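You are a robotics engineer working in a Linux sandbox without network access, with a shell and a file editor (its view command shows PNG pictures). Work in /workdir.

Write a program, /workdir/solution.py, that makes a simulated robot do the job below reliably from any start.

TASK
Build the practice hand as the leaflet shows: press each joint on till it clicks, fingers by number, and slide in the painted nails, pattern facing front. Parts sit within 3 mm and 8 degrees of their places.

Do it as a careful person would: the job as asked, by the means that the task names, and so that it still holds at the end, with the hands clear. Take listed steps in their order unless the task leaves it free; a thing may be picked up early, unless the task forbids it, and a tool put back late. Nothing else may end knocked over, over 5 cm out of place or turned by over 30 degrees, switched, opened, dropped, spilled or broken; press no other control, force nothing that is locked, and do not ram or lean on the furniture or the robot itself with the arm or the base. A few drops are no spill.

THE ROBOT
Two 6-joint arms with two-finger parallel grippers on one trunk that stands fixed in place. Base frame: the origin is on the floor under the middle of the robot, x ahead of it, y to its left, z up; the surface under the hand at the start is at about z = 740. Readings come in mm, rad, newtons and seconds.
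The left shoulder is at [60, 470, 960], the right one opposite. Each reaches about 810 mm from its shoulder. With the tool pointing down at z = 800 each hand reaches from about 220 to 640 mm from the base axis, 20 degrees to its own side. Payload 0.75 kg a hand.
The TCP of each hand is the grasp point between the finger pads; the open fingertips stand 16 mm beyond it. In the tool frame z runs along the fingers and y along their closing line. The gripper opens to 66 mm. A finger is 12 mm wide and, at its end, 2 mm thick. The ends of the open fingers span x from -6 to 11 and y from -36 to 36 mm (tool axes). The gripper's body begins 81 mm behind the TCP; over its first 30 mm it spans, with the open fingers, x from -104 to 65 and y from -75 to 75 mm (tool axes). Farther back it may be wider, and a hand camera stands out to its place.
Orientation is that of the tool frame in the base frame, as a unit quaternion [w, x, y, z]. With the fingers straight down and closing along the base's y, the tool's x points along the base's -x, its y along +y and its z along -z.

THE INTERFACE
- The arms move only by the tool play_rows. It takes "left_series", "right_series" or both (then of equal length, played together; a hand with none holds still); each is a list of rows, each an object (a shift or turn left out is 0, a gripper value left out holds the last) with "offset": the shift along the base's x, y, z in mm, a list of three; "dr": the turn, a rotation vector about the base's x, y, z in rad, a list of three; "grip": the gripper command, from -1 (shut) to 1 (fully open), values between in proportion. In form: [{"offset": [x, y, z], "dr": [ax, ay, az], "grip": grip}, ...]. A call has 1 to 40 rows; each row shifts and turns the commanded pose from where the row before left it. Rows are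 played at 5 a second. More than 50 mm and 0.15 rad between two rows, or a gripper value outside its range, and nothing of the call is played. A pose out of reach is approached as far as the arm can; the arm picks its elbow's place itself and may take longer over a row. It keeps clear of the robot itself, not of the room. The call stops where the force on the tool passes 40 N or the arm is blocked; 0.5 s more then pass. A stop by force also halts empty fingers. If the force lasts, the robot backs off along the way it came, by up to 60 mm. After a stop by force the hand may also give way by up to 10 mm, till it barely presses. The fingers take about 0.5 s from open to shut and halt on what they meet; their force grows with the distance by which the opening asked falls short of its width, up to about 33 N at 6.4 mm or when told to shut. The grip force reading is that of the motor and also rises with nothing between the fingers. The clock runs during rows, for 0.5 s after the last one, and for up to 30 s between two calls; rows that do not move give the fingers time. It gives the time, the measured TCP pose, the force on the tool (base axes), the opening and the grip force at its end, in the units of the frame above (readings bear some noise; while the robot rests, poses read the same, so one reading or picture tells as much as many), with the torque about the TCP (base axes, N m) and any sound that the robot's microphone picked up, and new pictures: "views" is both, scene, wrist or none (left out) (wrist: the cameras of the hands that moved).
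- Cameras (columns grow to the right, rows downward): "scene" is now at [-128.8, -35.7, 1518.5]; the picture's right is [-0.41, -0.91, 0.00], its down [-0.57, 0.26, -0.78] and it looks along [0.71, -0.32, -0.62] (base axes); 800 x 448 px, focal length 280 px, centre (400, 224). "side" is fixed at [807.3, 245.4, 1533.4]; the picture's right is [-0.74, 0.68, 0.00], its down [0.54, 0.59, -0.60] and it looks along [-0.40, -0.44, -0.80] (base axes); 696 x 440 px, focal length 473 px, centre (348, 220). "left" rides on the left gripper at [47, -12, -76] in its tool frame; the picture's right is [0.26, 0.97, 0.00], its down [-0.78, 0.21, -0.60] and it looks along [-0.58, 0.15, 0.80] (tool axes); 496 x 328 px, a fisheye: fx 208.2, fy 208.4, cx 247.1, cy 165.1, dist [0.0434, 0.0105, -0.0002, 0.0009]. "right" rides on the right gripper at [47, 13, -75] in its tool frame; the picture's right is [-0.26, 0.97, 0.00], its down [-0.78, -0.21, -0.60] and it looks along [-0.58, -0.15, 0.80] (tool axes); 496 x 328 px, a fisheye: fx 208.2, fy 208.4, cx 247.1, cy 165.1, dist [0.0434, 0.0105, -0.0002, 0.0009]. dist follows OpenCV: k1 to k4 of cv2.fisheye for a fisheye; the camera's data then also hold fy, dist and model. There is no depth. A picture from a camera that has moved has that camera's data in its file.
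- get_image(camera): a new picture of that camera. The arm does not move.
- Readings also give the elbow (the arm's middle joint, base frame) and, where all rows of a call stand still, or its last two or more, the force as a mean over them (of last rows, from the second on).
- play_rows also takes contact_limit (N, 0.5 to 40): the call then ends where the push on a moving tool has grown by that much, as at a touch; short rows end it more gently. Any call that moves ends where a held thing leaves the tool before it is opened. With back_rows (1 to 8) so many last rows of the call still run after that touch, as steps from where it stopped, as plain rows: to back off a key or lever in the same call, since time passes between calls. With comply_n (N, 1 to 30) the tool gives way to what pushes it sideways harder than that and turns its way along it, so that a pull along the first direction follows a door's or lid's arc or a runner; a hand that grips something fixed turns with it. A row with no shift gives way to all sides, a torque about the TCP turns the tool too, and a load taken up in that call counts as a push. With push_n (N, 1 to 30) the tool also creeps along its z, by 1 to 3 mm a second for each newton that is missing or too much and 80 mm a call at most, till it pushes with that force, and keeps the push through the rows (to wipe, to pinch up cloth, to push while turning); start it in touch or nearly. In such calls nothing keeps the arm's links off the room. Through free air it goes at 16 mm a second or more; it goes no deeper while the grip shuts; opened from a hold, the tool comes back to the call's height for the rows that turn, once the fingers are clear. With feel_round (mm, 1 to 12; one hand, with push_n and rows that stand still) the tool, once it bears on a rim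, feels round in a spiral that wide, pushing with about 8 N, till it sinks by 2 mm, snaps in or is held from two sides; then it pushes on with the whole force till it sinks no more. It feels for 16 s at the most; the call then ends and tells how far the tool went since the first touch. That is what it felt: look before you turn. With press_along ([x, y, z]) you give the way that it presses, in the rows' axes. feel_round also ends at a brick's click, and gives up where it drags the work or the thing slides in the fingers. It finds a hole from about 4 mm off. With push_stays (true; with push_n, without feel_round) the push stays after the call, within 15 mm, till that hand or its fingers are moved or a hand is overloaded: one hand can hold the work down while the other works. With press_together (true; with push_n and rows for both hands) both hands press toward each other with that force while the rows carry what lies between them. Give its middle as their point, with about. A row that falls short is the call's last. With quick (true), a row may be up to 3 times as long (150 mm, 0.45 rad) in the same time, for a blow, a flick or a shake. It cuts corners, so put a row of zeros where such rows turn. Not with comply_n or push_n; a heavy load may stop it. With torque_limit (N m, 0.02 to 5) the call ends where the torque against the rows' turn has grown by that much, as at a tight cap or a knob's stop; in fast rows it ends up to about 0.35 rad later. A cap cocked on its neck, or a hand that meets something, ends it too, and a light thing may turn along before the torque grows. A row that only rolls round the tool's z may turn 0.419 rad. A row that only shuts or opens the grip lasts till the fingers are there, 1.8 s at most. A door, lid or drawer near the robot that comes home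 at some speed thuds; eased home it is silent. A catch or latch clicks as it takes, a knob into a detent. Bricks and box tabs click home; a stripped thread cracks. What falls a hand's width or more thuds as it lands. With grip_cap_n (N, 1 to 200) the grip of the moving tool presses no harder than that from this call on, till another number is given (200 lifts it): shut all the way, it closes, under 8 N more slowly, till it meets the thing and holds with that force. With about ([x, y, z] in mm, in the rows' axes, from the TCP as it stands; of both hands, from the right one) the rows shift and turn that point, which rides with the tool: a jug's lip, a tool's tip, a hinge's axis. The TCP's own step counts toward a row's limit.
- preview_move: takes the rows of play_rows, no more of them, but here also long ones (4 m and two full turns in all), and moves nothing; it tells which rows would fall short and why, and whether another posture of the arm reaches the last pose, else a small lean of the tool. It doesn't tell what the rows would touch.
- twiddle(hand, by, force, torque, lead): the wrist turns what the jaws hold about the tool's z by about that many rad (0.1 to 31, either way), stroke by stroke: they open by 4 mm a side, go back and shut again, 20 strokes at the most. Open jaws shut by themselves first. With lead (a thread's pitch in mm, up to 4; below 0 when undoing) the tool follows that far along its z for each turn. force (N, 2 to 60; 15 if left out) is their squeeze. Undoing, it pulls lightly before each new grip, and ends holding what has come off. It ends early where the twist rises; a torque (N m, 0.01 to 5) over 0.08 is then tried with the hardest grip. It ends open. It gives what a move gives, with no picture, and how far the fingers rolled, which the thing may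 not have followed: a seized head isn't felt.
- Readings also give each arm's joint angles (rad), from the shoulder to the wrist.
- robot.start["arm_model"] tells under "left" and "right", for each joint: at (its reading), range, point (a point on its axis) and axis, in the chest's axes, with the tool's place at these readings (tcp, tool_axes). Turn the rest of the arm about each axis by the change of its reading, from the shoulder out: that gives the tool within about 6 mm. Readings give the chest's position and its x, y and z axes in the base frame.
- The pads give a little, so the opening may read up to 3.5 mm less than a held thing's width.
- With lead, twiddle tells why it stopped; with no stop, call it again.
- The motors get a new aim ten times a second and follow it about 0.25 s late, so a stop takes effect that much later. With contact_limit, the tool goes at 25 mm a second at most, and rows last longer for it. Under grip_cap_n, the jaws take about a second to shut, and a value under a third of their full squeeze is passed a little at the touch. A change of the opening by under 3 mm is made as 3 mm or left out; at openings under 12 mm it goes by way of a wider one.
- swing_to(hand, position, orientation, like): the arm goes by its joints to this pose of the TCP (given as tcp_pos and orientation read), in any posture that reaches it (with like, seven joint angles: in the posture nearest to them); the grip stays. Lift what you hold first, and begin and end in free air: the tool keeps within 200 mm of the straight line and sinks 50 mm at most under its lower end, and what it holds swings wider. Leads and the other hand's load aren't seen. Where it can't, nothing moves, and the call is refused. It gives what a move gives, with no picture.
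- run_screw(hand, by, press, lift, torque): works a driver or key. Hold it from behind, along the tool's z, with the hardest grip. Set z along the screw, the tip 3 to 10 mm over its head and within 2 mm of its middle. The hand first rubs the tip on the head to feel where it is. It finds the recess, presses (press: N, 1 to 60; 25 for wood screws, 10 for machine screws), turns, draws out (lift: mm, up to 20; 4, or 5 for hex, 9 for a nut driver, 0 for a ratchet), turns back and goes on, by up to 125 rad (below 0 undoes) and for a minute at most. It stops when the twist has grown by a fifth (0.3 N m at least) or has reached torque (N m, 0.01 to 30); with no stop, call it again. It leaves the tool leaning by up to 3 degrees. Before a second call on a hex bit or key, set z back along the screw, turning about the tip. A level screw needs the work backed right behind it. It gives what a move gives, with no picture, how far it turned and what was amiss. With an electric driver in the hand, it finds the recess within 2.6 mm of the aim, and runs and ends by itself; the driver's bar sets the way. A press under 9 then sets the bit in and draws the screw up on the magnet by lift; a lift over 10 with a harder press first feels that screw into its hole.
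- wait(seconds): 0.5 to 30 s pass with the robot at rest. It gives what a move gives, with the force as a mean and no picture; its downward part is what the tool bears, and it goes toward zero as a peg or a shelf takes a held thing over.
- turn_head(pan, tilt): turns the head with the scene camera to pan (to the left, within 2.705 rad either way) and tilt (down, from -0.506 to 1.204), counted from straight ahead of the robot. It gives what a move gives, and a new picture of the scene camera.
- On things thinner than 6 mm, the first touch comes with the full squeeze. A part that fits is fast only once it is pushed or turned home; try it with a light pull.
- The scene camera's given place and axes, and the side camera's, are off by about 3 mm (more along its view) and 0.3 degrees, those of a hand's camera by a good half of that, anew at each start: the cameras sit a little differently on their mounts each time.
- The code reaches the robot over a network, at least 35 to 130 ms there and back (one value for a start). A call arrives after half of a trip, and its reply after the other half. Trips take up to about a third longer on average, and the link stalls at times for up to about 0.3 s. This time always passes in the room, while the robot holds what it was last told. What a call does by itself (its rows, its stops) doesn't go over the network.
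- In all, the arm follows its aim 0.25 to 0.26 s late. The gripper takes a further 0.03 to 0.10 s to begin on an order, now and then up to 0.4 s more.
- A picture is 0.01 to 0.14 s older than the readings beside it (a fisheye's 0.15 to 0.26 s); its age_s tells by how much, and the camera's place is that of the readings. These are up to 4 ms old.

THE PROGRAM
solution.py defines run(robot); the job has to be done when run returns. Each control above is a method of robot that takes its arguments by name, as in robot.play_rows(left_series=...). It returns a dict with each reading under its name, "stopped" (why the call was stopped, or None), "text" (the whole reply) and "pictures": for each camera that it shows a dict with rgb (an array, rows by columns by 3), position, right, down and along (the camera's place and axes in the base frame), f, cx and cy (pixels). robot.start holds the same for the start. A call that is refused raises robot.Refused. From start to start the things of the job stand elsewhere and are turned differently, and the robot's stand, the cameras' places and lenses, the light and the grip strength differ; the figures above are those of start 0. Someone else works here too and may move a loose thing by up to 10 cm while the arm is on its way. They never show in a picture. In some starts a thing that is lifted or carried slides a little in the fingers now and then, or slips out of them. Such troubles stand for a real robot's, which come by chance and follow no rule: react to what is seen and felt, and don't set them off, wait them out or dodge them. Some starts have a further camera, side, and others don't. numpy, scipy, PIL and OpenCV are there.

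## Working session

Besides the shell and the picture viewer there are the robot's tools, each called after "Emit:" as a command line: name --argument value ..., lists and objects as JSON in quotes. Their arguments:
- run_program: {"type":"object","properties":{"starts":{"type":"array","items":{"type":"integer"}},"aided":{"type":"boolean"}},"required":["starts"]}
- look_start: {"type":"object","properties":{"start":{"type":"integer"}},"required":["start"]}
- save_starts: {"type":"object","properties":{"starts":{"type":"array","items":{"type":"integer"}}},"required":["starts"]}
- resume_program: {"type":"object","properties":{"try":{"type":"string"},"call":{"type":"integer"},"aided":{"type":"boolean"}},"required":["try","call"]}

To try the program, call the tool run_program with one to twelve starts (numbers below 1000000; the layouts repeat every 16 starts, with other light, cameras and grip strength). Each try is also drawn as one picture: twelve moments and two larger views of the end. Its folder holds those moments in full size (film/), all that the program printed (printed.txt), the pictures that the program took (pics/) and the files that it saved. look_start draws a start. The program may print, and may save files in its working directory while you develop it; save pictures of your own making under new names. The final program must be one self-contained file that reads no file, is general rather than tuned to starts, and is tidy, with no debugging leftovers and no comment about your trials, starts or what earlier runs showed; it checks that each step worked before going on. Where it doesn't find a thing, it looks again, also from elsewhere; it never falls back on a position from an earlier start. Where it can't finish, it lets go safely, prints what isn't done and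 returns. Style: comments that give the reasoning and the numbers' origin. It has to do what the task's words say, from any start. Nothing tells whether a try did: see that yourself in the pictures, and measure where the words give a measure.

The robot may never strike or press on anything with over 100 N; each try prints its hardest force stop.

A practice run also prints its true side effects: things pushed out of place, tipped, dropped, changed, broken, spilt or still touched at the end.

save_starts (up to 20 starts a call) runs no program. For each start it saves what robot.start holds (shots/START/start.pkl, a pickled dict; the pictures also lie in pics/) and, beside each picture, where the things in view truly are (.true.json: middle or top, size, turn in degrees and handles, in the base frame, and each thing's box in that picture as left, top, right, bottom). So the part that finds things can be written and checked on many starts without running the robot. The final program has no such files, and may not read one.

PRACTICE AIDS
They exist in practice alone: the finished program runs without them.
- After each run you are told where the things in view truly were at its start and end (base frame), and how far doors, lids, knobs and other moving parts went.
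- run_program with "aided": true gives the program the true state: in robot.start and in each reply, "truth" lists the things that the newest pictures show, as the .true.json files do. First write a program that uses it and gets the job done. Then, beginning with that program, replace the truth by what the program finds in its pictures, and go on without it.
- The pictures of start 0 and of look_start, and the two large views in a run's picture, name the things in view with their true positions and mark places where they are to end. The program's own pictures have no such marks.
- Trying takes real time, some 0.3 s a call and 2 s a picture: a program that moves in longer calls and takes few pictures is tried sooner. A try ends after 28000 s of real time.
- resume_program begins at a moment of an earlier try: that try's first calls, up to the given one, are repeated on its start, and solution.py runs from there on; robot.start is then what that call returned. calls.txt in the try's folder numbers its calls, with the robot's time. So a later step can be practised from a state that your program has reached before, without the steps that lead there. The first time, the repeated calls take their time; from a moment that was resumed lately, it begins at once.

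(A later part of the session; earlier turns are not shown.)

```bash
cd /workdir; cat src/h_bench.py
```

```text
# ---------------------------------------------------------------- what is on the bench

def note(*things):    # DEV
    print(' ', *[t if isinstance(t, str) else np.round(np.array(t) * ([1, 1, 1, 57.3, 57.3, 57.3] if np.size(t) == 6 else 1), 1) for t in things])    # DEV


def describe(M):    # DEV
    z = M[:3, 2]    # DEV
    return 'az%d t%d%s%s' % (np.degrees(np.arctan2(z[1], z[0])), np.degrees(np.arccos(np.clip(-z[2], -1, 1))) + .5, 'H' if M[2, 0] > 0.05 else '', 's' if abs(M[2, 1]) > .1 else '')    # DEV


class Bench:
    """The arms, the kit and what else stands near it, as far as they have been seen."""

    def __init__(self, robot):
        self.robot = robot
        self.arms = [Arm(robot, hand) for hand in SIDE]
        self.board = Frame(np.eye(4), None, board_shapes())
        self.stand = Frame(np.eye(4), self.board, stand_shapes())
        self.parts = []
        self.missing = [Part('cuff'), Part('palm')] + [part for n in COLOUR for part in (
            Part('finger', n), Part('tip'), Part('nail', n))]
        self.clutter = TABLE + 110    # till it has been seen, the table is taken to be as high as the palm
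        self.cut = 0                  # how much lower it is taken to be than it looked
        self.overview = None          # the head's view in which the board was found
        self.lay_floor()

    def lay_floor(self):
        """The heights of everything but the kit."""
        places = Relief.places()
        floor = np.maximum(ground(self.board, places), np.ravel(self.clutter) - self.cut)
        floor[places[:, X] < 175] = 893             # the robot's own platform, measured
        floor[np.abs(places[:, Y]) > 590] = 1500    # the hands stay within the robot's width
        if self.overview:
            # The leaflet leans back somewhere behind the board; there is room there only round the parts.
            aside, behind, _ = apply(inv(self.board.pose), np.c_[places, floor]).T
            foot = 150.
            for x, y, _ in (apply(inv(self.board.pose), part.middle()) for part in self.parts):
                foot = np.maximum(foot, y + 24 - 0.15 * np.abs(aside - x))
            floor = np.maximum(floor, TABLE + 2.5 * (behind - foot))
        self.floor = floor.reshape(Relief.SIZE)

    def held(self, arm):
        return next((part for part in self.parts if part.parent is arm.tool), None)

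    def loose(self):
        return [part for part in self.parts if part.parent is None]

    def assembly(self):
        """The stand and what is fast on it; cuff and nails have too much play to tell its pose."""
        return [self.stand] + [part for part in self.parts
                               if self.stand in part.chain() and part.kind not in ('cuff', 'nail')]

    def landmarks(self):
        return [self.board] + self.assembly()

    def other(self, arm):
        return self.arms[arm is self.arms[0]]

    def lose(self, part):
        """The part has to be found anew."""
        part.attach(None)
        part.home, part.last_seen = None, part.middle()
        part.losses += 1
        self.parts.remove(part)
        self.missing.append(part)

    def doubt_clutter(self, part):
        """The clutter's heights err upward by up to 20 mm; near a part that they bar, they are cut down a little."""
        self.cut = np.minimum(self.cut + 5 * (norm(Relief.places() - part.middle()[:2], axis=1) < 150), 20)
        self.lay_floor()
        self.lose(part)

    def relief(self, without=(), clouds=()):
        """All that is on the bench but for some parts, and any further clouds of points."""
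        bodies = [body for body in [self.board, self.stand] + self.parts if body not in without and self.overview]
        return Relief(self.floor, [apply(body.world(), body.cloud(1.2)) for body in bodies] + list(clouds))

    def view(self, arm):
        bodies = [self.board, self.stand] + self.parts + arm.jaws + self.other(arm).jaws
        return View(arm.picture(), arm.camera, bodies, arm.tints)

    def sight(self, view, tints):
        return Sight(view, [self.board, self.stand], [jaw for arm in self.arms for jaw in arm.jaws], tints)

    def stand_may_slide(self, mm):
        """The stand is round, so pictures tell little of its turn till the palm is on."""
        return sliding(mm, mm if self.assembly()[1:] else mm / 15)

    def fit_tool(self, arm, view, stand_within):
        """The search is wide till the calibration has six postures to go by."""
        known = len(arm.sightings)
        if known:
            free = {arm.tool: spread(6, 2) if known < 6 else spread(1.5, 0.5),
                    self.stand: self.stand_may_slide(stand_within)}
            return Fit([view], self.landmarks(), free, *(((8, 5, 3, 2), 16) if known < 6 else ((6, 4, 3, 2), 0)))
        # Before its first picture the wrist may be some 4 degrees off, more than one fit can find.
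        fits = []
        for roll, spin in ((0, 0), (1, 0), (-1, 0), (0, 1), (0, -1), (1, -1), (-1, 1)):
            arm.tool.pose = arm.pose_at(arm.q + [0, 0, 0, 0.07 * roll, 0, 0.07 * spin])
            fits.append((Fit([view], self.landmarks(), {arm.tool: spread(12, 4)}, (10, 6, 4, 2), 30), arm.tool.pose))
            if fits[-1][0].share() > 0.8:
                break
        fit, arm.tool.pose = max(fits, key=lambda pair: pair[0].hits.sum())
        return fit

    def follow_stand(self, view):
        """Looks for a stand that has been moved, by up to the 10 cm that the task warns of; tells if it was found."""
        before, found = self.stand.pose, []
        for x, y in sorted(zip(*grid(*[np.arange(-100, 101, 25)] * 2)), key=lambda offset: norm(offset)):
            self.stand.pose = before @ shift(x, y)
            fit = Fit([view], self.assembly(), {self.stand: sliding(15, 10)}, (8, 5, 3, 2), 20)
            if fit.share() > FOUND and fit.hits.sum() > 40:
                found.append((fit.merit(), self.stand.pose))
                if fit.share() > 0.7:
                    break
        self.stand.pose = max(found, key=lambda pair: pair[0])[1] if found else before
        return bool(found)

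    def look(self, arm, stand_within=0.5):
        """Takes a picture and fits the tool's pose to it, and that of the stand, which may have slid."""
        view, tool, stand = self.view(arm), arm.tool.pose, self.stand.pose
        fit = self.fit_tool(arm, view, stand_within)
        # Where the stand should be in plain view, at least 40 % of its outline lie on edges.
        if len(arm.sightings) >= 6 and fit.hits[1:].sum() < 0.4 * fit.tried[1:].sum() - 15:
            arm.tool.pose, self.stand.pose = tool, stand
            note('stand?', fit.hits, fit.tried)    # DEV
            fit = self.fit_tool(arm, view, 3 if self.follow_stand(view) else stand_within)
        self.seen(arm, view, fit, tool)    # DEV
        if fit.share() > 0.5:
            arm.learn(fit.information(arm.tool))
        else:
            arm.tool.pose = tool
        return view

    def locate(self, views, part, prior, search=0, turns=(), least=FOUND):
        """Fits a part to views, also after each of some turns in its own axes; unless it is found, it stays put."""
        before, home, fits = part.pose, part.home, []

        def attempt(pose, back):
            part.home = None if fits else home
            fit = fit_guess(views, part, pose, prior(pose), search=search)
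            # The farther a guess has turned, the more clearly it has to be better; a held part seldom turns at all.
            turned = min(1, norm(untwist(inv(before) @ part.pose)[3:]) / (np.pi / 2 if home is None else 0.5))
            fits.append((fit.merit() - turned * (10 + 0.2 * fit.tried.sum()) - 2 * bool(fits), fit, part.pose, back))
            return max(fits, key=lambda entry: entry[0])[1:]

        fit, pose, back = attempt(before, None)
        hidden = fit.tried.sum() < 10 + 60 * min(fit.share(), 0.25)    # too little of it is in view to doubt it
        for some in () if hidden else turns:
            fit, pose, back = attempt(before @ some, inv(some))
        if back is not None:    # that guess may only have had more luck in finding the place
            fit, pose, _ = attempt(pose @ back, None)
        found = fit.share() >= least
        part.pose = pose    # DEV
        self.located(views, part, fits, fit, before)    # DEV
        part.pose = pose if found else before
        part.home = pose if found and home is not None and fit is not fits[0][1] else home
        return found or hidden

    def locate_resting(self, view, part, earlier=()):
        """Which way round the part is, is judged with earlier sights of it; where it is, by the view alone."""
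        if part.kind == 'nail' and not part.lying():    # seen edge on it is faint, and its slot leaves it little room
            return self.locate([view], part, lambda pose: leeway(pose, 2, 1, 0.4), 6, least=0.35)

        def prior(pose):
            if not part.round or holder_under(self.board, pose[:3, 3]) is not None:
                return leeway(pose, 2, 3 if part.round else 5, 0.4)
            pitch = np.r_[0, 0, 0, np.cross(pose[Z, :3], UP)] / rad(1.5)    # a single view tells little of it
            return leeway(pose, 2, 8 if abs(pose[Z, Z]) < 0.7 else 20, 0.4) + np.outer(pitch, pitch)

        turns = part.lookalikes() if part.round else [turn(Z, np.pi)] * (part.kind == 'cuff')    # only its hole tells
        if earlier and turns:
            for sight in earlier:
                sight.bodies = sight.fixtures + self.parts
            self.locate([view, *earlier], part, prior, 12, turns)
        found = self.locate([view], part, prior, 12, () if earlier else turns)
        if found and part.kind == 'cuff' and part.losses and upside_down(view, part):
            note('flipped')    # DEV
            part.pose = part.pose @ part.lookalikes()[2]
        part.settle(ground(self.board, part.middle()[None, :2])[0])
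        return found

    def locate_load(self, views, part, doubt=False):
        """Fits how the part lies in the jaws; it may have slid along them, swung between them or been set square."""
        if self.locate(views, part, part.in_jaws, 0, part.lookalikes() if doubt and part.round else ()):
            return True
        turns = list(turn(Y, rad([-45, -30, -15, 15, 30, 45])))
        if part.grasp['makeshift']:
            turns += list(turn(Z, rad([-45, -30, -15, 15, 30, 45])))
        pads = inv(part.pose) @ shift(PAD_MIDDLE, 0, 12 if part.grasp['makeshift'] else 8)
        swings = pads @ turns @ inv(pads)
        return self.locate(views, part, lambda pose: spread((5, 0.5, 5), (4, 10, 6), pose), 24, swings)

    def check_loose(self, sight):
        """Gives up the loose parts whose colour is missing where they should be in plain view."""
        for part in self.loose():
            if part.kind != 'nail':
                points = apply(part.world(), part.solids[0].cloud(8) * 0.6 + 0.4 * part.solids[0].middle)
                hues, _, weight = sight.sample(points)
                owner = sight.cast(unit(apply(inv(sight.frame.world()), points)), self.parts)[2]
                plain = (weight > 0.6) & (owner == self.parts.index(part)) & ~(glossed(hues) & (part.kind == 'palm'))
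                if plain.mean() > 0.6 and shows(hues[plain], HUES[part.paint]).mean() < 0.15:
                    note('gone', part.name, part.middle())    # DEV
                    self.lose(part)

    def seen(self, *a): pass    # DEV
    def located(self, *a): pass    # DEV
    def checkpoint(self, *a): pass    # DEV
```

```bash
cd /workdir; cat src/j_hands.py
```

```text
# ---------------------------------------------------------------- taking and putting down

LOOKING_HEIGHT = 35.    # over a grasp: the jaws are still clear of the part, and the camera has it in view
# Places on the bare table between the robot and the board where a part may be put down, best first.
SPOTS = [(x, y) for y in (-60, 25, -145, 110, -230, 195, -315, 280) for x in (390, 335)]


class Joint:
    """A part's place in the hand: its seat on an earlier part, and how high over it it starts to slide on."""

    def __init__(self, kind, number, onto, seat, entry, final=True):
        self.kind, self.number, self.onto, self.seat, self.entry = kind, number, onto, seat, entry
        self.final = final    # rather than a place to stand a nail in meanwhile
        self.name = kind + (' %d' % number if number else '')
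        self.snaps = kind not in ('cuff', 'nail')
        self.part = None    # once it is on
        self.misses = 0     # how often a part hasn't gone on though it looked in line

    def base(self):
        return self.onto.part if isinstance(self.onto, Joint) else self.onto

    def world(self):
        return (self.base() or self.onto).world() @ self.seat

    def takes(self, part):
        return part.kind == self.kind and part.number in (0, self.number)


class Hands(Scout):
    """What the hands do with one part."""

    def holder(self, part):
        return next((arm for arm in self.arms if part.parent is arm.tool), None)

    def look_for(self, part, arm, earlier=()):
        """Makes sure that nothing near the hand has been moved; fits the part, if one is given, to the picture."""
        view, count = self.look(arm), len(self.parts)
        sight = self.sight(view, arm.tints)
        self.check_loose(sight)
        if part in self.parts and not self.locate_resting(view, part, earlier):
            self.lose(part)
        if len(self.parts) < count:
            raise Trouble('the %s is not where it was' % self.missing[-1].name)
        return sight

    def reach_for(self, part, arm, grasp, relief, sights):
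        """Brings the open jaws round a part, unless a close look shows that it lies otherwise than was planned for."""
        planned, opening = part.world() @ grasp['pose'][0], grasp['opening'][0]

        def cost(tool):
            return holding_cost(arm, tool[None] @ inv(grasp['pose']), grasp, relief)[0, 0]

        def revised():
            before = part.world()
            sights.append(self.look_for(part, arm, sights))
            roll = untwist(inv(before) @ part.world())[5]
            if part.round and part.lying() and (abs(roll) < 0.45 or grasp['makeshift']):    # the jaws stay level
                grasp['pose'] = turn(Z, -roll) @ grasp['pose']
            tool = part.world() @ grasp['pose'][0]
            if cost(tool) < cost(planned) + 2.5 and norm(step_between(planned, tool)[3:]) < 0.5:
                return tool
            note('replan', cost(planned), cost(tool), step_between(planned, tool))    # DEV

        goal, off = planned, step_between(arm.tool.pose, shift(z=LOOKING_HEIGHT) @ planned)
        # If the part has just been seen from here, another look would only add noise.
        just_seen = sights and norm(off[:3]) < 25 and norm(off[3:]) < 0.3
        if not just_seen:
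            self.travel(arm, planned, LOOKING_HEIGHT)
            if arm.at((0, 0, 0))[Z] > planned[Z, 3] + LOOKING_HEIGHT + 25:
                self.look_for(None, arm)
                arm.glide(shift(z=LOOKING_HEIGHT + 10) @ planned, opening=opening)
            goal = revised()
        tight = goal is not None and cost(goal) >= 1    # then the jaws come down in small steps, after one more look
        if tight:
            arm.glide(shift(z=LOOKING_HEIGHT - 5) @ goal, opening=opening)
            goal = goal if just_seen else revised()
        if goal is None:
            return False
        pads = (PAD_MIDDLE, 0, 10)
        place = apply(goal, pads) + 3.5 * UP * grasp['pinch']    # under a fallen nail the ground is found by touch
        if tight:
            arm.lower(pads, place, 1.5)
        else:
            arm.glide(shift(z=14) @ goal, opening=opening)
            arm.lower(pads, place, 1.5, (0.45, 0.6, 1))
        note('reached', step_between(goal, arm.tool.pose), arm.force)    # DEV
        if arm.at(pads)[Z] > place[Z] + 5:
            raise Trouble('the jaws were held up over the %s' % part.name)
        return True

    def pick(self, part, plan):
        """Takes a part and lifts it; the jaws' opening and a picture tell that it is held, and how."""
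        sights = []
        for _ in range(4):
            cost, arm, grasp = plan.first_grasp()
            if not np.isfinite(cost):
                self.doubt_clutter(part)
                raise Trouble('no grasp reaches the %s' % part.name)
            note(part.name, part.middle(), arm.hand, cost, describe(part.world() @ grasp['pose'][0]), grasp['pose'][0][:3, 3], 'makeshift' * int(grasp['makeshift'][0] > 0))    # DEV
            part.shunned.append(grasp['pose'][0])    # should it fail, the next try is another
            if self.reach_for(part, arm, grasp, plan.relief, sights):
                break
            part.shunned.pop()
        else:
            raise Trouble('the %s looks different from every side' % part.name)
        if grasp['pinch']:
            arm.touch_down((PAD_MIDDLE, 0, 16))
        arm.grip(0, 5 if grasp['pinch'] else FULL_SQUEEZE)    # squeezed hard by its edges, a nail springs out
        note('gripped', arm.width, arm.force)    # DEV
        if not grips(arm, grasp):
            arm.grip(grasp['opening'][0])
            self.lose(part)
            raise Trouble('the jaws missed the %s' % part.name)
        part.attach(arm.tool)
        part.grasp, part.troubles = grasp, 0
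        # The jaws bring the part to their middle and set it square to their pads.
        off = untwist(part.pose @ grasp['pose'][0]) * [1, 0, 1, 0, 1, 0]
        part.pose = part.home = twist(off) @ inv(grasp['pose'][0])
        arm.glide(shift(z=22) @ arm.tool.pose)
        self.locate_load([self.look(arm)], part, True)
        note('in hand', untwist(part.pose @ part.grasp['pose'][0]))    # DEV
        part.revise_grasp()

    def put_down(self, part, arm, place):
        """Sets a part down on the table, after a look at how it lies in the jaws by now."""
        self.travel(arm, place @ inv(part.pose), 20)
        self.locate_load([self.look(arm)], part)
        goal = place @ inv(part.pose)
        arm.glide(shift(z=12) @ goal)
        arm.lower((0, 0, 0), goal[:3, 3] - UP, 5, (0.6, 1))
        note('put', step_between(place, part.world()), arm.force, 'at', apply(place, (0, 0, part.trunk / 2)), describe(goal), 'lying' * int(abs(place[2, 2]) < .7))    # DEV
        self.release(part, arm, place)

    def let_go(self, part, arm):
        """Lays a part on the bare table as it comes, the jaws pointing down; it has to be found anew."""
        tools = shift(*np.transpose(SPOTS), TABLE) @ leaning(0, 0)
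        tools = tools[(self.relief([part]).gaps(tools, -UP[None], [50])[0] > 0) & (spare(arm.joints_for(tools)) > 0)]
        reach = max(16, apply(part.pose, part.cloud(4))[:, Z].max())    # the jaws end 16 mm beyond the TCP
        for tool in tools[:4]:
            with contextlib.suppress(NoWay):
                self.put_down(part, arm, shift(z=reach + 3) @ tool @ part.pose)
                return self.lose(part)
        raise Trouble('there is no place for the %s' % part.name)

    def release(self, part, arm, pose, onto=None):
        """The jaws open only as far as they have to, and leave straight up."""
        part.parent, part.pose, part.home, part.shunned = onto, pose, pose if onto else None, []
        arm.grip(arm.width + JAW_ROOM + 3)
        arm.glide(shift(z=25) @ arm.tool.pose)

    def confirm(self, joint, views):
        """Whether a part is still on its joint. A nail that has left it or ridden up has to be put in anew."""
        part = joint.part
        if part.kind != 'nail':    # its click was heard, and its neighbours hide much of it
            fit = fit_guess(views, part, part.pose, PLAY)
            return fit.hits.sum() > 0.35 * fit.tried.sum() - 10
        fit = fit_guess(views, part, part.pose, spread((0.7, 0.7, 4), (3, 3, 2)))
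        seen = sum(fit.matched) > FOUND * len(fit.matched) - 2    # most of the grey nail's edges are faint
        off = untwist(inv(joint.seat) @ part.pose)
        note('confirm', part.name, seen, off, '%d/%d' % (sum(fit.matched), len(fit.matched)))    # DEV
        if not seen or norm(off[:3]) > 2.6 or norm(off[3:]) > rad(7):    # a little within the task's 3 mm and 8 degrees
            joint.part = part.home = None
            part.attach(None) if seen else self.lose(part)
        return joint.part is not None


# ---------------------------------------------------------------- fitting a part

# Push fits take 5 to 45 N, so the push grows in steps; the robot itself stops where its reading passes 40 N.
PUSHES = (6, 12, 18, 24, 29, 33, 37, 41, 48)
# The tips look alike, but each has its catch at the height of its own finger: a shorter finger holds
# it up early, and on a longer one it never clicks. On its own, a push of 4 N stops it this high over its seat.
TIP_CATCH = 6.
# 24 N bring a part at least so far down its peg if it is in line; more would cock one that is not.
IN_LINE = {'finger': 3., 'tip': 5.3}
PLAY = spread(0.3, (1, 1, 3.5))    # of a part on its peg
# What is tried after each miss, by the x, y (mm) and turn (degrees) that are hardest to see. A peg
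# draws a part in from 2 mm and 5 degrees off.
ROUND_TRIES = ((0, 0, 0), (0, 0, 0), (0, 0, 7), (0, 0, -7), (0, 0, 0), (0, 0, 14), (0, 0, -14))
FLAT_TRIES = ((0, 0, 0), (0, 0, 0), (1.3, 0, 0), (-1.3, 0, 0), (0, 1.2, 0), (0, -1.2, 0))


class Fitting:
    """Puts the part that an arm holds onto its joint, while the other hand watches."""

    def __init__(self, hands, part, arm, joint):
        self.hands, self.part, self.arm, self.joint = hands, part, arm, joint
        # The height over the seat down to which nothing can touch.
        self.free = joint.entry
        if part.kind == 'tip':
            self.free = max(self.free, max(FINGER_LENGTH.values()) - FINGER_LENGTH[joint.number] + TIP_CATCH + 2)

    def clicked(self):
        return any(arm.clicked for arm in self.hands.arms)

    def foot(self):
        """The part's foot in the axes of the tool."""
        return self.part.pose[:3, 3]

    def place(self):
        """The part's foot in the axes of its seat."""
        return apply(inv(self.joint.world()), self.arm.at(self.foot()))

    def over(self, height):
        """The part's pose so high over its seat; a nail keeps in front of its bed till it is past the tip's crown."""
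        tries = ROUND_TRIES if self.part.round else FLAT_TRIES
        x, y, spin = tries[self.joint.misses % len(tries)]
        y -= 1.5 * (self.part.kind == 'nail' and height > self.joint.entry + 4)
        return self.joint.world() @ shift(x, y, height) @ turn(Z, rad(spin))

    def miss(self, height):
        return step_between(self.part.world(), self.over(height))

    def pads(self):
        """The point of the part's axis that lies between the pads, in the axes of the tool."""
        return apply(self.part.pose, (0, 0, apply(inv(self.part.pose), (PAD_MIDDLE, 0, 8))[Z]))

    def look(self, doubt=False):
        """Fits the held part and all that is built to the pictures of both hands."""
        hands, part, arm, watcher = self.hands, self.part, self.arm, self.hands.other(self.arm)
        views = [hands.look(watcher, 2), hands.view(arm)]
        free = {arm.tool: spread(1, 0.3), watcher.tool: spread(0.7, 0.25), hands.stand: hands.stand_may_slide(0.5),
                **dict.fromkeys(hands.assembly()[1:], PLAY)}
        before = arm.tool.pose    # DEV
        Fit(views, hands.landmarks(), free, (6, 4, 3))
        if not hands.locate_load(views, part, doubt):
            raise Trouble('the %s is not in the jaws as it was' % part.name)
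        Fit(views, hands.landmarks() + [part], {**free, part: part.in_jaws(part.pose)}, (3, 2))
        arm.believe()
        part.revise_grasp()
        hands.seen(arm, views, Fit(views, hands.landmarks() + [part], {}, (2,)), before)    # DEV

    def hover(self, doubt):
        """Holds the part upright and turned the right way, well clear of the joint."""
        height = self.free + 16
        for attempt in range(4):
            if attempt or not doubt:
                self.arm.glide(self.over(height) @ inv(self.part.pose))
            self.look(doubt and not attempt)
            miss = self.miss(height)
            note('miss', miss)    # DEV
            if norm(miss[:2]) > 15 or norm(miss[3:]) > rad(25):
                raise Trouble('the %s lies askew in the jaws' % self.part.name)
            if norm(miss[:3]) < 6 and norm(miss[3:]) < rad(2 + attempt / 2):
                break

    def sink(self, height, step):
        """Lets the part down the joint's axis, mending its sideways miss; tells if it got so low.

        It gives up once the aim has gained 9 mm on the tool, which is a push of 4 to 5 N.
        """
        owed = 0
        while self.place()[Z] > height + 1 and owed < 9 and not self.clicked():
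            was = self.place()[Z]
            if not owed and was > self.joint.entry:
                self.arm.brace()
            down = np.clip(was - height, 2, step)
            self.arm.nudge(self.over(was - down)[:3, 3] - self.arm.at(self.foot()), self.foot())
            owed = max(0, owed + down - (was - self.place()[Z]))
            note('to', was - down, self.place(), self.arm.force, 'owed', owed)    # DEV
        return owed < 9

    def engage(self):
        """Brings the part down till it begins to slide on; tells if it did, rather than being another finger's tip."""
        part, arm, entry = self.part, self.arm, self.joint.entry
        self.hands.travel(arm, self.over(self.free + 16) @ inv(part.pose))
        self.hands.look(arm, 2)
        arm.glide(self.over(self.free + 16) @ inv(part.pose))
        self.hands.watch(arm, self.over(entry + 6)[:3, 3])
        for attempt in range(5):
            self.hover(not attempt)
            arm.lower(self.foot(), self.over(self.free + 5.5)[:3, 3], 1.2)
            arm.brace()
            if self.sink(entry + 5.5, 3):
                self.look()
                miss = self.miss(entry + 5.5)
                note('check', miss)    # DEV
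                if norm(miss[:2]) > 3.5 or norm(miss[3:]) > rad(4.5):
                    continue
                # The chamfers draw it in from 2 mm off; the rest is mended on the way.
                if self.sink(entry + 1.5, 2) and self.sink(entry - 2.5, 2):
                    return True
            if self.clicked():
                return True
            self.look()
            aside, height = norm(self.place()[:2]), self.place()[Z]
            note('held up', self.place(), self.miss(height))    # DEV
            # A tip meets its catch soon after the peg's top; if it looks in line there, only a push can tell.
            if height < entry - (0.4 if part.kind == 'tip' and aside < 1 else 1.5):
                return True
            arm.ease(self.pads())
            # A tip that is out of line gets a millimetre past the peg's top; one that stays higher is at its catch.
            if part.kind == 'tip' and (height > entry + 1.5 or attempt and height > entry - 0.3 and aside < 1.5):
                length = FINGER_LENGTH[self.joint.number] + height - TIP_CATCH
                part.made_for = min(FINGER_LENGTH, key=lambda n: abs(FINGER_LENGTH[n] - length))
                if part.made_for != self.joint.number:
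                    break
            self.joint.misses += 1
        arm.glide(shift(z=15) @ arm.tool.pose)
        if part.kind != 'tip':
            raise Trouble('the %s does not line up' % part.name)
        return False

    def push(self, forces):
        """Pushes harder and harder till the part clicks or, if it has no catch, is down; then once more to seat it."""
        arm, snaps = self.arm, self.joint.snaps
        # The push has to point into the stand's foot, or the stand tips over its rim; 28 mm is half its radius.
        middle = self.hands.stand.world()[:3, 3]
        outward = (arm.at(self.pads()) - middle) * [1, 1, 0]
        way = unit(middle + outward * min(1, 28 / (norm(outward) + 1e-9)) - arm.at(self.pads())) if snaps else -UP
        start = arm.at(self.foot())
        try:
            for force in forces:
                strayed = (arm.at(self.foot()) - start) * [1, 1, 0]
                jammed = force > 24 and self.place()[Z] > IN_LINE.get(self.part.kind, np.inf)
                if self.clicked() or jammed or not snaps and self.place()[Z] < 2 or norm(strayed) > 8:
                    break
                arm.bear(self.pads(), force * way - snaps * strayed)    # 1 N a mm against tipping and sliding
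                note('bear', force, self.place(), arm.force, self.miss(0)[3:] * 57.3)    # DEV
            for _ in range(3):
                was = self.place()[Z]
                if was > 1 or not snaps:
                    arm.bear(self.pads(), (14 if snaps else 3) * way)
                    note('seat', self.place(), arm.force)    # DEV
                if was - self.place()[Z] < 1 or self.place()[Z] < -4:
                    break
            arm.ease(self.pads())
        except Stopped:
            pass    # at its force limit the robot backs off by itself

    def press(self):
        """Slides the part the rest of the way and presses it home; tells if it is on."""
        snaps, nail = self.joint.snaps, self.part.kind == 'nail'
        for attempt in range(2 if snaps else 4):
            if attempt:    # once more, set straight
                self.look()
                note('again', self.miss(0))    # DEV
                self.arm.glide(self.over(max(self.place()[Z], 1) + 1) @ inv(self.part.pose))
                self.arm.brace()
            self.sink(0, 4 if nail else 7)
            # One swift push gets a little further before the robot stops it.
            self.push(((12, 24, 52) if attempt else PUSHES) if snaps else (3, 5, 7) if nail else (3, 6, 9))
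            if self.place()[Z] < -4 and not snaps:
                raise Trouble('the %s has gone past its seat' % self.part.name)
            if self.clicked() if snaps else self.place()[Z] < 2.5:
                return True
        self.joint.misses += 1
        return False

    def carry_out(self):
        """Tells if the part is on, rather than being another finger's tip."""
        part, joint = self.part, self.joint
        for arm in self.hands.arms:
            arm.clicked = False
        part.grasp['pressing'] += 2    # should this fail time and again, another grasp comes out cheaper
        if not self.engage():
            part.refused.append(joint.number)
            joint.misses = 0
            note('REFUSED', part.made_for)    # DEV
            return False
        if not self.press():
            raise Trouble('the %s did not go home' % part.name)
        note('on', joint.name, untwist(inv(joint.world()) @ part.world()), 'click' * self.clicked(), 'meanwhile' * (not joint.final))    # DEV
        if joint.final:
            joint.part = part
            self.hands.release(part, self.arm, joint.seat, joint.base())
        else:
            self.hands.release(part, self.arm, joint.world())
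        view = self.hands.look(self.hands.other(self.arm), 3)
        if joint.final and part.kind == 'nail':    # it has no catch, and the jaws may have lifted it
            if not self.hands.confirm(joint, [view, self.hands.look(self.arm)]):
                raise Trouble('the %s has not stayed in' % part.name)
        return True
```

```bash
cd /workdir; cat src/k_job.py src/i_scout.py
```

```text
# ---------------------------------------------------------------- the job

class Job(Hands):
    """The order of the work, and what is done when a step fails."""

    def __init__(self, robot):
        super().__init__(robot)
        # The leaflet's steps in their order. Seats and entries are measured on the parts.
        cuff = Joint('cuff', 0, self.stand, shift(z=18), 42)
        palm = Joint('palm', 0, self.stand, shift(z=40), 20)
        fingers = {n: Joint('finger', n, palm, shift(*PALM_SEAT[n]), PEG_HEIGHT) for n in COLOUR}
        # The tips go on from the lowest to the highest, so that none is in the jaws' way.
        rising = sorted(COLOUR, key=lambda n: PALM_SEAT[n][Z] + FINGER_LENGTH[n])
        tips = {n: Joint('tip', n, fingers[n], shift(z=FINGER_LENGTH[n]), PEG_HEIGHT) for n in rising}
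        # Only the right hand reaches the rack, and the farther pockets are at the end of its reach.
        # So a nail may change hands in a nearer one, and the nearest is filled last.
        nails = [Joint('nail', n, tips[n], POCKET, 10) for n in (1, 2, 4, 3, 5)]
        self.joints = [cuff, palm, *fingers.values(), *tips.values(), *nails]
        self.doubtful = []
        # Where a nail can stand meanwhile, and at what cost. A pocket's 4 degrees of play gain a hand 14 mm of reach.
        self.stations = {Joint('nail', n, tips[n], POCKET @ turn(Z, rad(askew)), 10, False): abs(askew) / 3
                         for n in COLOUR for askew in (0, -4, 4)}
        self.stations.update({Joint('nail', 0, self.board, shift(*slot) @ turn(Z, half), 10, False): 0
                              for slot in RACK_SLOTS for half in (0, np.pi)})

    def plan(self, part, joint, due=True):
        """A plan with all the free places where the part could be regrasped."""
        relief = self.relief([part])
        spots = shift(*np.transpose(SPOTS), TABLE)
        spots = spots[relief.gaps(spots, UP[None], [40])[0] > 0]
        within = [np.nonzero(norm(spots[:, :3, 3] - shoulder(arm.hand), axis=1) < 690)[0] for arm in self.arms]
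        spots = spots[np.union1d(within[0][:4], within[1][:6])]    # a few in reach of each hand are enough
        # A nail can't stand on the table; cuff and palm are only laid down if they may have fallen over.
        ways = part.rests()[1:] if part.kind == 'nail' else part.rests()[:None if part.round or part.losses else 1]
        rests = [spot @ turn(Z, yaw) @ way for spot in spots for yaw in rad(AROUND) for way in ways]
        rests = np.reshape(rests, (-1, 4, 4))
        rests = rests[relief.gaps(rests, part.cloud(8), [15])[0] > -2]
        choices = [(rest, 0) for rest in rests]
        if part.kind == 'nail':    # it is only laid down if it has been lying
            fallen = part.grasp['pinch'][0] if self.holder(part) else part.lying()
            others = [other.world() for other in self.parts if other.kind == 'nail' and other is not part]
            taken = [joint.world()] + others
            choices = choices * int(fallen) + [(station.world(), toll) for station, toll in self.stations.items() if (
                station.base() and all(norm((station.world() - pose)[:3, 3]) > 12 for pose in taken))]
        return Plan(self.arms, part, joint.world(), choices, relief, due)

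    def joint_for(self, part):
        """Where a part belongs; for a tip that hasn't been felt yet, the last finger."""
        joints = [joint for joint in self.joints if joint.takes(part) and not joint.part]
        return next((joint for joint in joints if joint.number == part.made_for), joints[-1])

    def likeliest(self, joint):
        """The loose part for a joint; the tips' holders are in the order of the fingers."""
        def doubts(part):
            off = norm((apply(self.board.pose, HOLDERS[5:]) - part.middle())[:, :2], axis=1)
            number = part.made_for or (off.argmin() + 1) * (off.min() < 4)
            return (part.refused.count(joint.number), number not in (0, joint.number), number != joint.number,
                    off[joint.number - 1])

        return min(filter(joint.takes, self.loose()), key=doubts, default=None)

    def carry(self, part, joint, due=True):
        """Takes a part to its joint, by way of the table if it needs another grasp; unless it is due, only so far."""
        for _ in range(5):
            plan = self.plan(part, joint, due)
            if not self.holder(part):
                self.pick(part, plan)
            arm = self.holder(part)
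            place = plan.destination(arm, part.grasp)
            if place is None:
                self.let_go(part, arm)
                raise Trouble('the %s was in the jaws the wrong way' % part.name)
            if place is plan.seat:
                if Fitting(self, part, arm, joint).carry_out():
                    return
                return self.carry(part, self.joint_for(part), False)
            if part.kind == 'nail' and place[Z, Z] > 0.7:
                station = min(self.stations, key=lambda station: norm(station.world() - place))
                Fitting(self, part, arm, station).carry_out()
            else:
                self.put_down(part, arm, place)
            if not due:
                return

    def free(self, part):
        """Moves aside the neighbour that keeps the jaws from a part, if there is one."""
        cost = tightness(self.arms, part, self.relief([part]))
        for other in sorted(self.loose(), key=lambda other: norm(other.middle() - part.middle())):
            if cost > 4 and other is not part and other.kind != 'nail' and norm(other.middle() - part.middle()) < 130:
                eased = tightness(self.arms, part, self.relief([part, other]))
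                if eased + tightness(self.arms, other, self.relief([other])) < cost - 2:
                    note('blocker', other.name, cost, eased)    # DEV
                    return self.carry(other, self.joint_for(other), False)

    def fetch_early(self):
        """Puts in front the parts that the hand would have grown over by the time they are due."""
        for part in self.loose():
            if part.round and norm((part.middle() - self.stand.world()[:3, 3])[:2]) < 170 and not part.fetched:
                earlier = self.joints[:self.joints.index(self.joint_for(part))]
                built = [apply(joint.world(), Part(joint.kind, joint.number).cloud(1.2)) for joint in earlier]
                gone = [other for other in self.loose() if any(joint.takes(other) for joint in earlier)]
                later = tightness(self.arms, part, self.relief([part] + gone, built))
                if later > 2.5 and tightness(self.arms, part, self.relief([part] + gone)) < later - 1:
                    note('early', part.name, later)    # DEV
                    self.free(part)
                    self.carry(part, self.joint_for(part), False)
                    part.fetched = True

    def advance(self, joint):
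        """One try at putting on the next part."""
        held = [part for part in self.parts if self.holder(part)]
        for part in held:
            due = joint.takes(part) and part.made_for in (0, joint.number)
            self.carry(part, joint if due else self.joint_for(part), due)
        if held:
            return
        if any(part.last_seen is not None for part in self.missing) or not any(map(joint.takes, self.loose())):
            self.search()
        if joint.kind in ('cuff', 'finger'):
            self.fetch_early()
        part = self.likeliest(joint)
        if not part:
            raise Trouble('the %s was not found' % joint.name)
        self.free(part)
        self.carry(part, joint)

    def recover(self):
        """After trouble, whatever has left the jaws is missing; a grasp that keeps giving trouble is given up."""
        for arm in self.arms:
            part = self.held(arm)
            arm.grip(0) if part else arm.play(STILL)
            if part:
                part.troubles += 1
                if not grips(arm, part.grasp):
                    self.lose(part)
                elif part.troubles > 4:
                    self.let_go(part, arm)

    def attempt(self, step, *arguments, tries=1):
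        """Tries a step up to so many times; tells if it went through. A ValueError is a fit without a solution."""
        for _ in range(tries):
            try:
                step(*arguments)
                return True
            except (Trouble, self.robot.Refused, ValueError) as trouble:
                print('Trouble:', trouble)
                note('TROUBLE', str(trouble))    # DEV
        return False

    def build(self):
        """Puts on what isn't on yet. A nail that can't be put in doesn't hold up the others."""
        for joint in self.joints:
            for _ in range(12):
                if joint.part:
                    break
                self.checkpoint(joint)    # DEV
                if not self.attempt(self.advance, joint):
                    self.attempt(self.recover)
            if not joint.part and joint.kind != 'nail':
                raise Trouble('the %s could not be put on' % joint.name)

    def inspect(self):
        """Looks the hand over from the front with both cameras, for joints that aren't as they should be."""
        sights = self.face()
        for sight in sights:
            sight.bodies = sight.fixtures + self.parts
        self.doubtful = [joint for joint in self.joints if joint.part and not self.confirm(joint, sights)]

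    def work(self):
        """Builds the hand, and puts in anew any nail that the last look finds wanting."""
        if not self.attempt(self.survey, tries=3):
            return
        for _ in range(3):
            self.build()
            self.attempt(self.inspect, tries=3)
            if all(joint.part for joint in self.joints):
                break

    def finish(self):
        """Lets go of whatever is still held, and takes the hands out of the way."""
        for arm in self.arms:
            if self.held(arm):
                self.attempt(self.let_go, self.held(arm), arm)
        for arm in self.arms:
            self.attempt(self.park, arm, tries=3)
        undone = [joint.name for joint in self.joints if not joint.part or joint in self.doubtful]
        print('Not done: ' + ', '.join(undone) if undone else 'The hand is built.')


def run(robot):
    job = Job(robot)
    job.attempt(job.work)
    job.finish()


# ---------------------------------------------------------------- moving about and searching

PARKED = np.array([0., -0.55, 2.1, 0., 1.4, 0.])    # folded, straight ahead of the shoulder
# Views of the board: a point of it, then azimuth, tilt and roll of the tool. They
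# differ in every joint, so that they also calibrate the arms.
TOUR = {'right': ((120, -25, 0, 5, 0), (70, -15, 30, 25, 0), (250, -90, -45, -10, 0), (200, 0, 70, 20, 0),
                  (210, 105, -10, 5, 0), (150, 15, 0, 25, 0), (290, 0, -70, 10, 0), (150, -25, 0, 0, 150),
                  (10, -45, 0, 28, 0)),
        'left': ((-110, -25, 0, 8, 0), (-70, -15, 20, 25, 0), (-150, -25, -55, 10, 0), (-110, -25, 60, 25, 0),
                 (-50, 15, -10, 33, 0), (-130, -60, 0, 5, 140), (0, -15, 20, 38, 0))}
# The same for the table round the board.
OUTSKIRTS = {'right': ((40, -190, 0, -5, 0), (60, -170, 60, 10, 0), (200, -190, -30, -15, 0), (380, -100, -40, -10, 0),
                       (350, -150, 20, -10, 0), (70, 110, 20, 30, 0), (130, 130, -10, 25, 0)),
             'left': ((-40, -190, 0, -5, 0), (-60, -170, 60, 10, 0), (-200, -190, -30, -15, 0), (-300, -60, -30, -5, 0),
                      (-70, 110, 20, 30, 0), (-170, 120, -10, 25, 0))}
# Nearly level views past the board's ends, which tell how high the things there are.
FLANKS = {'right': ((380, 110, -30, 60, 0), (380, 80, -50, 55, 0)), 'left': ((-390, 20, -30, 55, 0),)}


def aimed(arm, point, distance, azimuth, tilt, roll=0):
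    """Poses of the tool in which its camera has a point in the part of the picture that is free of the jaws."""
    sight = unit(np.array([-0.3, -0.12 * SIDE[arm.hand], 0.95]))
    camera = arm.mount[:3, 3] + np.multiply.outer(distance, sight)
    return shift(*point) @ leaning(azimuth, tilt, roll) @ shift(*-camera.T)


class Scout(Bench):
    """Moves the hands through free air and finds the kit with their cameras."""

    def go(self, arm, pose, at_least=0.):
        """Goes to over a pose, as near to it as is safe without a look."""
        held = self.held(arm)
        load = apply(held.pose, held.cloud(4)) if held else np.zeros((0, 3))
        others = arm_cloud(self.other(arm))
        up, across = way_to(arm, pose, self.relief([held], [others]), load, at_least)
        # A relief knows no overhangs, and the other hand may be one.
        hand, tree = np.vstack(hand_points(round(arm.width))), KDTree(others)
        gaps = [tree.query(apply(tool, hand), distance_upper_bound=14)[0].min()
                for tool in arm.pose_at(np.array([arm.q] + up))]
        if min(gaps) < min(gaps[0] - 2, 14):
            raise NoWay('the other hand is over the %s one' % arm.hand)
        if held or arm.width > OPEN - 5:
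            arm.follow(up + across)
        else:
            arm.follow(up)
            arm.follow(across or [arm.q], opening=OPEN)

    def park(self, arm):
        """If the other hand is over this one, it has to go first; if both are caught, this one backs out."""
        for _ in range(3):
            for some in (arm, self.other(arm)):
                if np.abs(arm.q - PARKED).max() < 0.2:
                    return
                try:
                    self.go(some, some.pose_at(PARKED))
                except NoWay:
                    if some is not arm:
                        arm.glide(arm.tool.pose @ shift(z=-25))
        raise NoWay('the %s hand finds no way out' % arm.hand)

    def travel(self, arm, pose, at_least=0.):
        """The other arm first gets out of the way."""
        self.park(self.other(arm))
        self.go(arm, pose, at_least)

    def watch(self, arm, point):
        """Brings the other hand's camera to where it sees a point at right angles to this one's.

        Each then shows the depth that the other can't; near and nearly level is best.
        """
        watcher = self.other(arm)
        azimuth, tilt, distance = grid(np.arange(-90, 91, 15), (10, 22, 35, 48, 60, 72), (140, 160, 185, 220, 260, 300))
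        tools = aimed(watcher, point, distance, azimuth, tilt)
        sights = unit(point - apply_each(tools, watcher.mount[:3, 3]))
        costs = (np.where(spare(watcher.joints_for(tools)) > 0, distance / 60, np.inf) + 2 * np.abs(sights[:, Z] + 0.1)
                 + 4 * (sights @ unit(point - arm.camera.world()[:3, 3])) ** 2)
        swings = shift(*point) @ turn(Z, rad([-18, -9, 0, 9, 18])) @ shift(*-point)    # as the part is turned into line
        relief = self.relief(clouds=[apply(swing, arm_cloud(arm)) for swing in swings])
        for k in np.argsort(costs)[:np.isfinite(costs).sum()]:
            if relief.gaps(tools[k:k + 1], np.vstack(hand_points(OPEN)), [22])[0, 0] > 14:
                note('watch', describe(tools[k]), distance[k])    # DEV
                return self.go(watcher, tools[k])
        raise Trouble('there is no place to watch from')

    def sight_of(self, arm, point, azimuth, tilt, roll=0, distance=230):
        """Looks at a point from about the given side, counted from the shoulder's; None if the hand can't."""
        side, ahead = SIDE[arm.hand], np.degrees(np.arctan2(*(point - shoulder(arm.hand))[1::-1]))
        aside, steeper, farther = grid(np.arange(-30, 31, 15), np.arange(-20, 41, 5), (0, -30, 40))
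        tools = aimed(arm, point, distance + farther, ahead + side * azimuth + aside, tilt + steeper, side * roll)
        costs = np.abs(aside) / 15 + np.abs(steeper) / 7 + np.abs(farther) / 25
        clear = self.relief().gaps(tools, np.vstack(hand_points(OPEN, True)), [13])[0] > 15
        costs[~clear | (spare(arm.joints_for(tools)) < 0.1)] = np.inf
        for k in np.argsort(costs)[:min(3, np.isfinite(costs).sum())]:
            try:
                self.travel(arm, tools[k])
            except NoWay:
                continue
            return self.sight(self.look(arm, 2), arm.tints)

    def tour(self, stops):
        """Sights from those stops that the hands can get to."""
        return list(filter(None, [self.sight_of(arm, apply(self.board.pose, (x, y, 0)), *angles)
                                  for arm in self.arms for x, y, *angles in stops[arm.hand]]))

    def circle(self, point):
        """Sights of the table round a point from four sides."""
        point = np.r_[point[:2], TABLE + 15]
        arms = sorted(self.arms, key=lambda arm: norm(point - shoulder(arm.hand)))
        second = arms[1] if norm(point - shoulder(arms[1].hand)) < 720 else arms[0]
        return list(filter(None, [self.sight_of(arm, point, *angles) for arm, angles in (
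            (arms[0], (-50, 5)), (arms[0], (0, 25)), (arms[0], (60, 15)), (second, (15, 5)))]))

    def face(self):
        """Sights of the hand on the stand from the front, one by each camera."""
        point = apply(self.stand.world(), (-15, 0, 170))
        return list(filter(None, [self.sight_of(arm, point, -35, 45, 0, 190) for arm in self.arms]))

    def examine(self, nail):
        """Tells which way round a fallen nail lies.

        Its pattern shows through, so only the curve of its ends tells its front; that takes close, slanting looks.
        """
        arm = min(self.arms, key=lambda arm: norm(nail.middle() - shoulder(arm.hand)))
        sights = [self.sight_of(arm, nail.middle(), azimuth, 28, 0, 140) for azimuth in (-70, -20, 30, 80)]
        sights, guess, fits = [sight for sight in sights if sight], nail.pose, []
        for sight in sights:
            sight.bodies = sight.fixtures + self.parts
        for some in [np.eye(4)] + nail.lookalikes():
            fit = fit_guess(sights, nail, guess @ some, leeway(guess @ some, 3, 8, 2))
            if fit.share() > FOUND:
                fits.append((np.minimum(np.square(fit.misses), 1).mean(), nail.pose))
        note('examine', len(sights), *['%.2f' % fit[0] ** .5 for fit in fits])    # DEV
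        nail.pose = min(fits, key=lambda pair: pair[0])[1] if fits else guess
        nail.settle()

    def find_missing(self, sights):
        """Large parts first, as they may hide the others."""
        for sight in sights:
            self.check_loose(sight)
        for names in [('cuff',), ('palm',), ('finger', 'tip')] + [('nail %d' % n,) for n in COLOUR]:
            wanted = [part for part in self.missing if part.name.startswith(names)]
            if wanted and sights:
                fallen = wanted[0].kind == 'palm' and wanted[0].losses
                method = NailSearch if wanted[0].kind == 'nail' else PalmSearch if fallen else Search
                for part in method(sights, self.board, self.stand, self.parts, wanted[0].paint).find(wanted):
                    note('found', part.name, part.middle(), 'lying' * int(part.lying()))    # DEV
                    self.missing.remove(part)
                    self.parts.append(part)
                    if part.last_seen is not None and norm(part.middle() - part.last_seen) > 15:
                        part.shunned = []
                    if part.kind == 'nail' and part.lying():
                        self.examine(part)
        self.lay_floor()

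    def doubt_names(self):
        """A missing finger or tip may have been taken for another; so the lying ones are told apart anew."""
        if any(part.round for part in self.missing):
            for part in self.loose():
                if part.round and part.lying():
                    self.lose(part)

    def search(self):
        """Looks for the missing parts where they were last seen, then all over the board, then round it."""
        if any(part.round and part.losses % 3 == 2 for part in self.missing):    # it keeps going missing
            self.doubt_names()
        sights = self.face() if any(part.kind == 'nail' for part in self.missing) else []
        for place in [part.last_seen for part in self.missing if part.last_seen is not None]:
            sights += self.circle(place)
        self.find_missing(sights)
        for stops in (TOUR, OUTSKIRTS):
            if self.missing:
                sights += self.tour(stops)
                self.doubt_names()
                self.find_missing(sights)
        for part in self.missing:
            part.last_seen = None

    def overlook(self):
        """Finds the board with the head's camera, once the hands are out of its way."""
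        for arm in self.arms:
            self.park(arm)
        for pan, tilt in ((-0.1, 0.75), (-0.4, 0.65), (0.2, 0.85)):
            picture = self.robot.turn_head(pan=pan, tilt=tilt)['pictures']['scene']
            view = View(picture, Frame(camera_pose(picture)), [self.board, self.stand])
            if find_board(view, self.board, self.stand):
                self.overview = view
                return self.lay_floor()
        raise Trouble('the board was not found')

    def survey(self):
        """Finds the kit and the clutter with the cameras of the hands."""
        if not self.overview:
            self.overlook()
        sights = self.tour(TOUR)
        if min(len(arm.sightings) for arm in self.arms) < 4:
            raise Trouble("the hands' cameras don't make out the board")
        for sight in sights:    # the first pictures gain from what later ones showed of the stand
            Fit([sight], [self.board, self.stand], {sight.frame: spread(1.5, 0.5)}, (4, 3, 2))
        slots = dict(zip(nails_in_rack(sights, self.board), RACK_SLOTS))
        for nail in [part for part in self.missing if part.kind == 'nail']:
            nail.pose = self.board.pose @ shift(*slots[nail.number])
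            self.missing.remove(nail)
            self.parts.append(nail)
        self.find_missing(sights)
        if self.missing:
            sights += self.tour(OUTSKIRTS)
            self.doubt_names()
            self.find_missing(sights)
        sights.append(self.sight(self.overview, []))
        for stops in (None, FLANKS):    # the hands only go low once they know where they may
            sights += self.tour(stops) if stops else []
            self.clutter = clutter(sights, self.board, self.parts)
            self.lay_floor()
```

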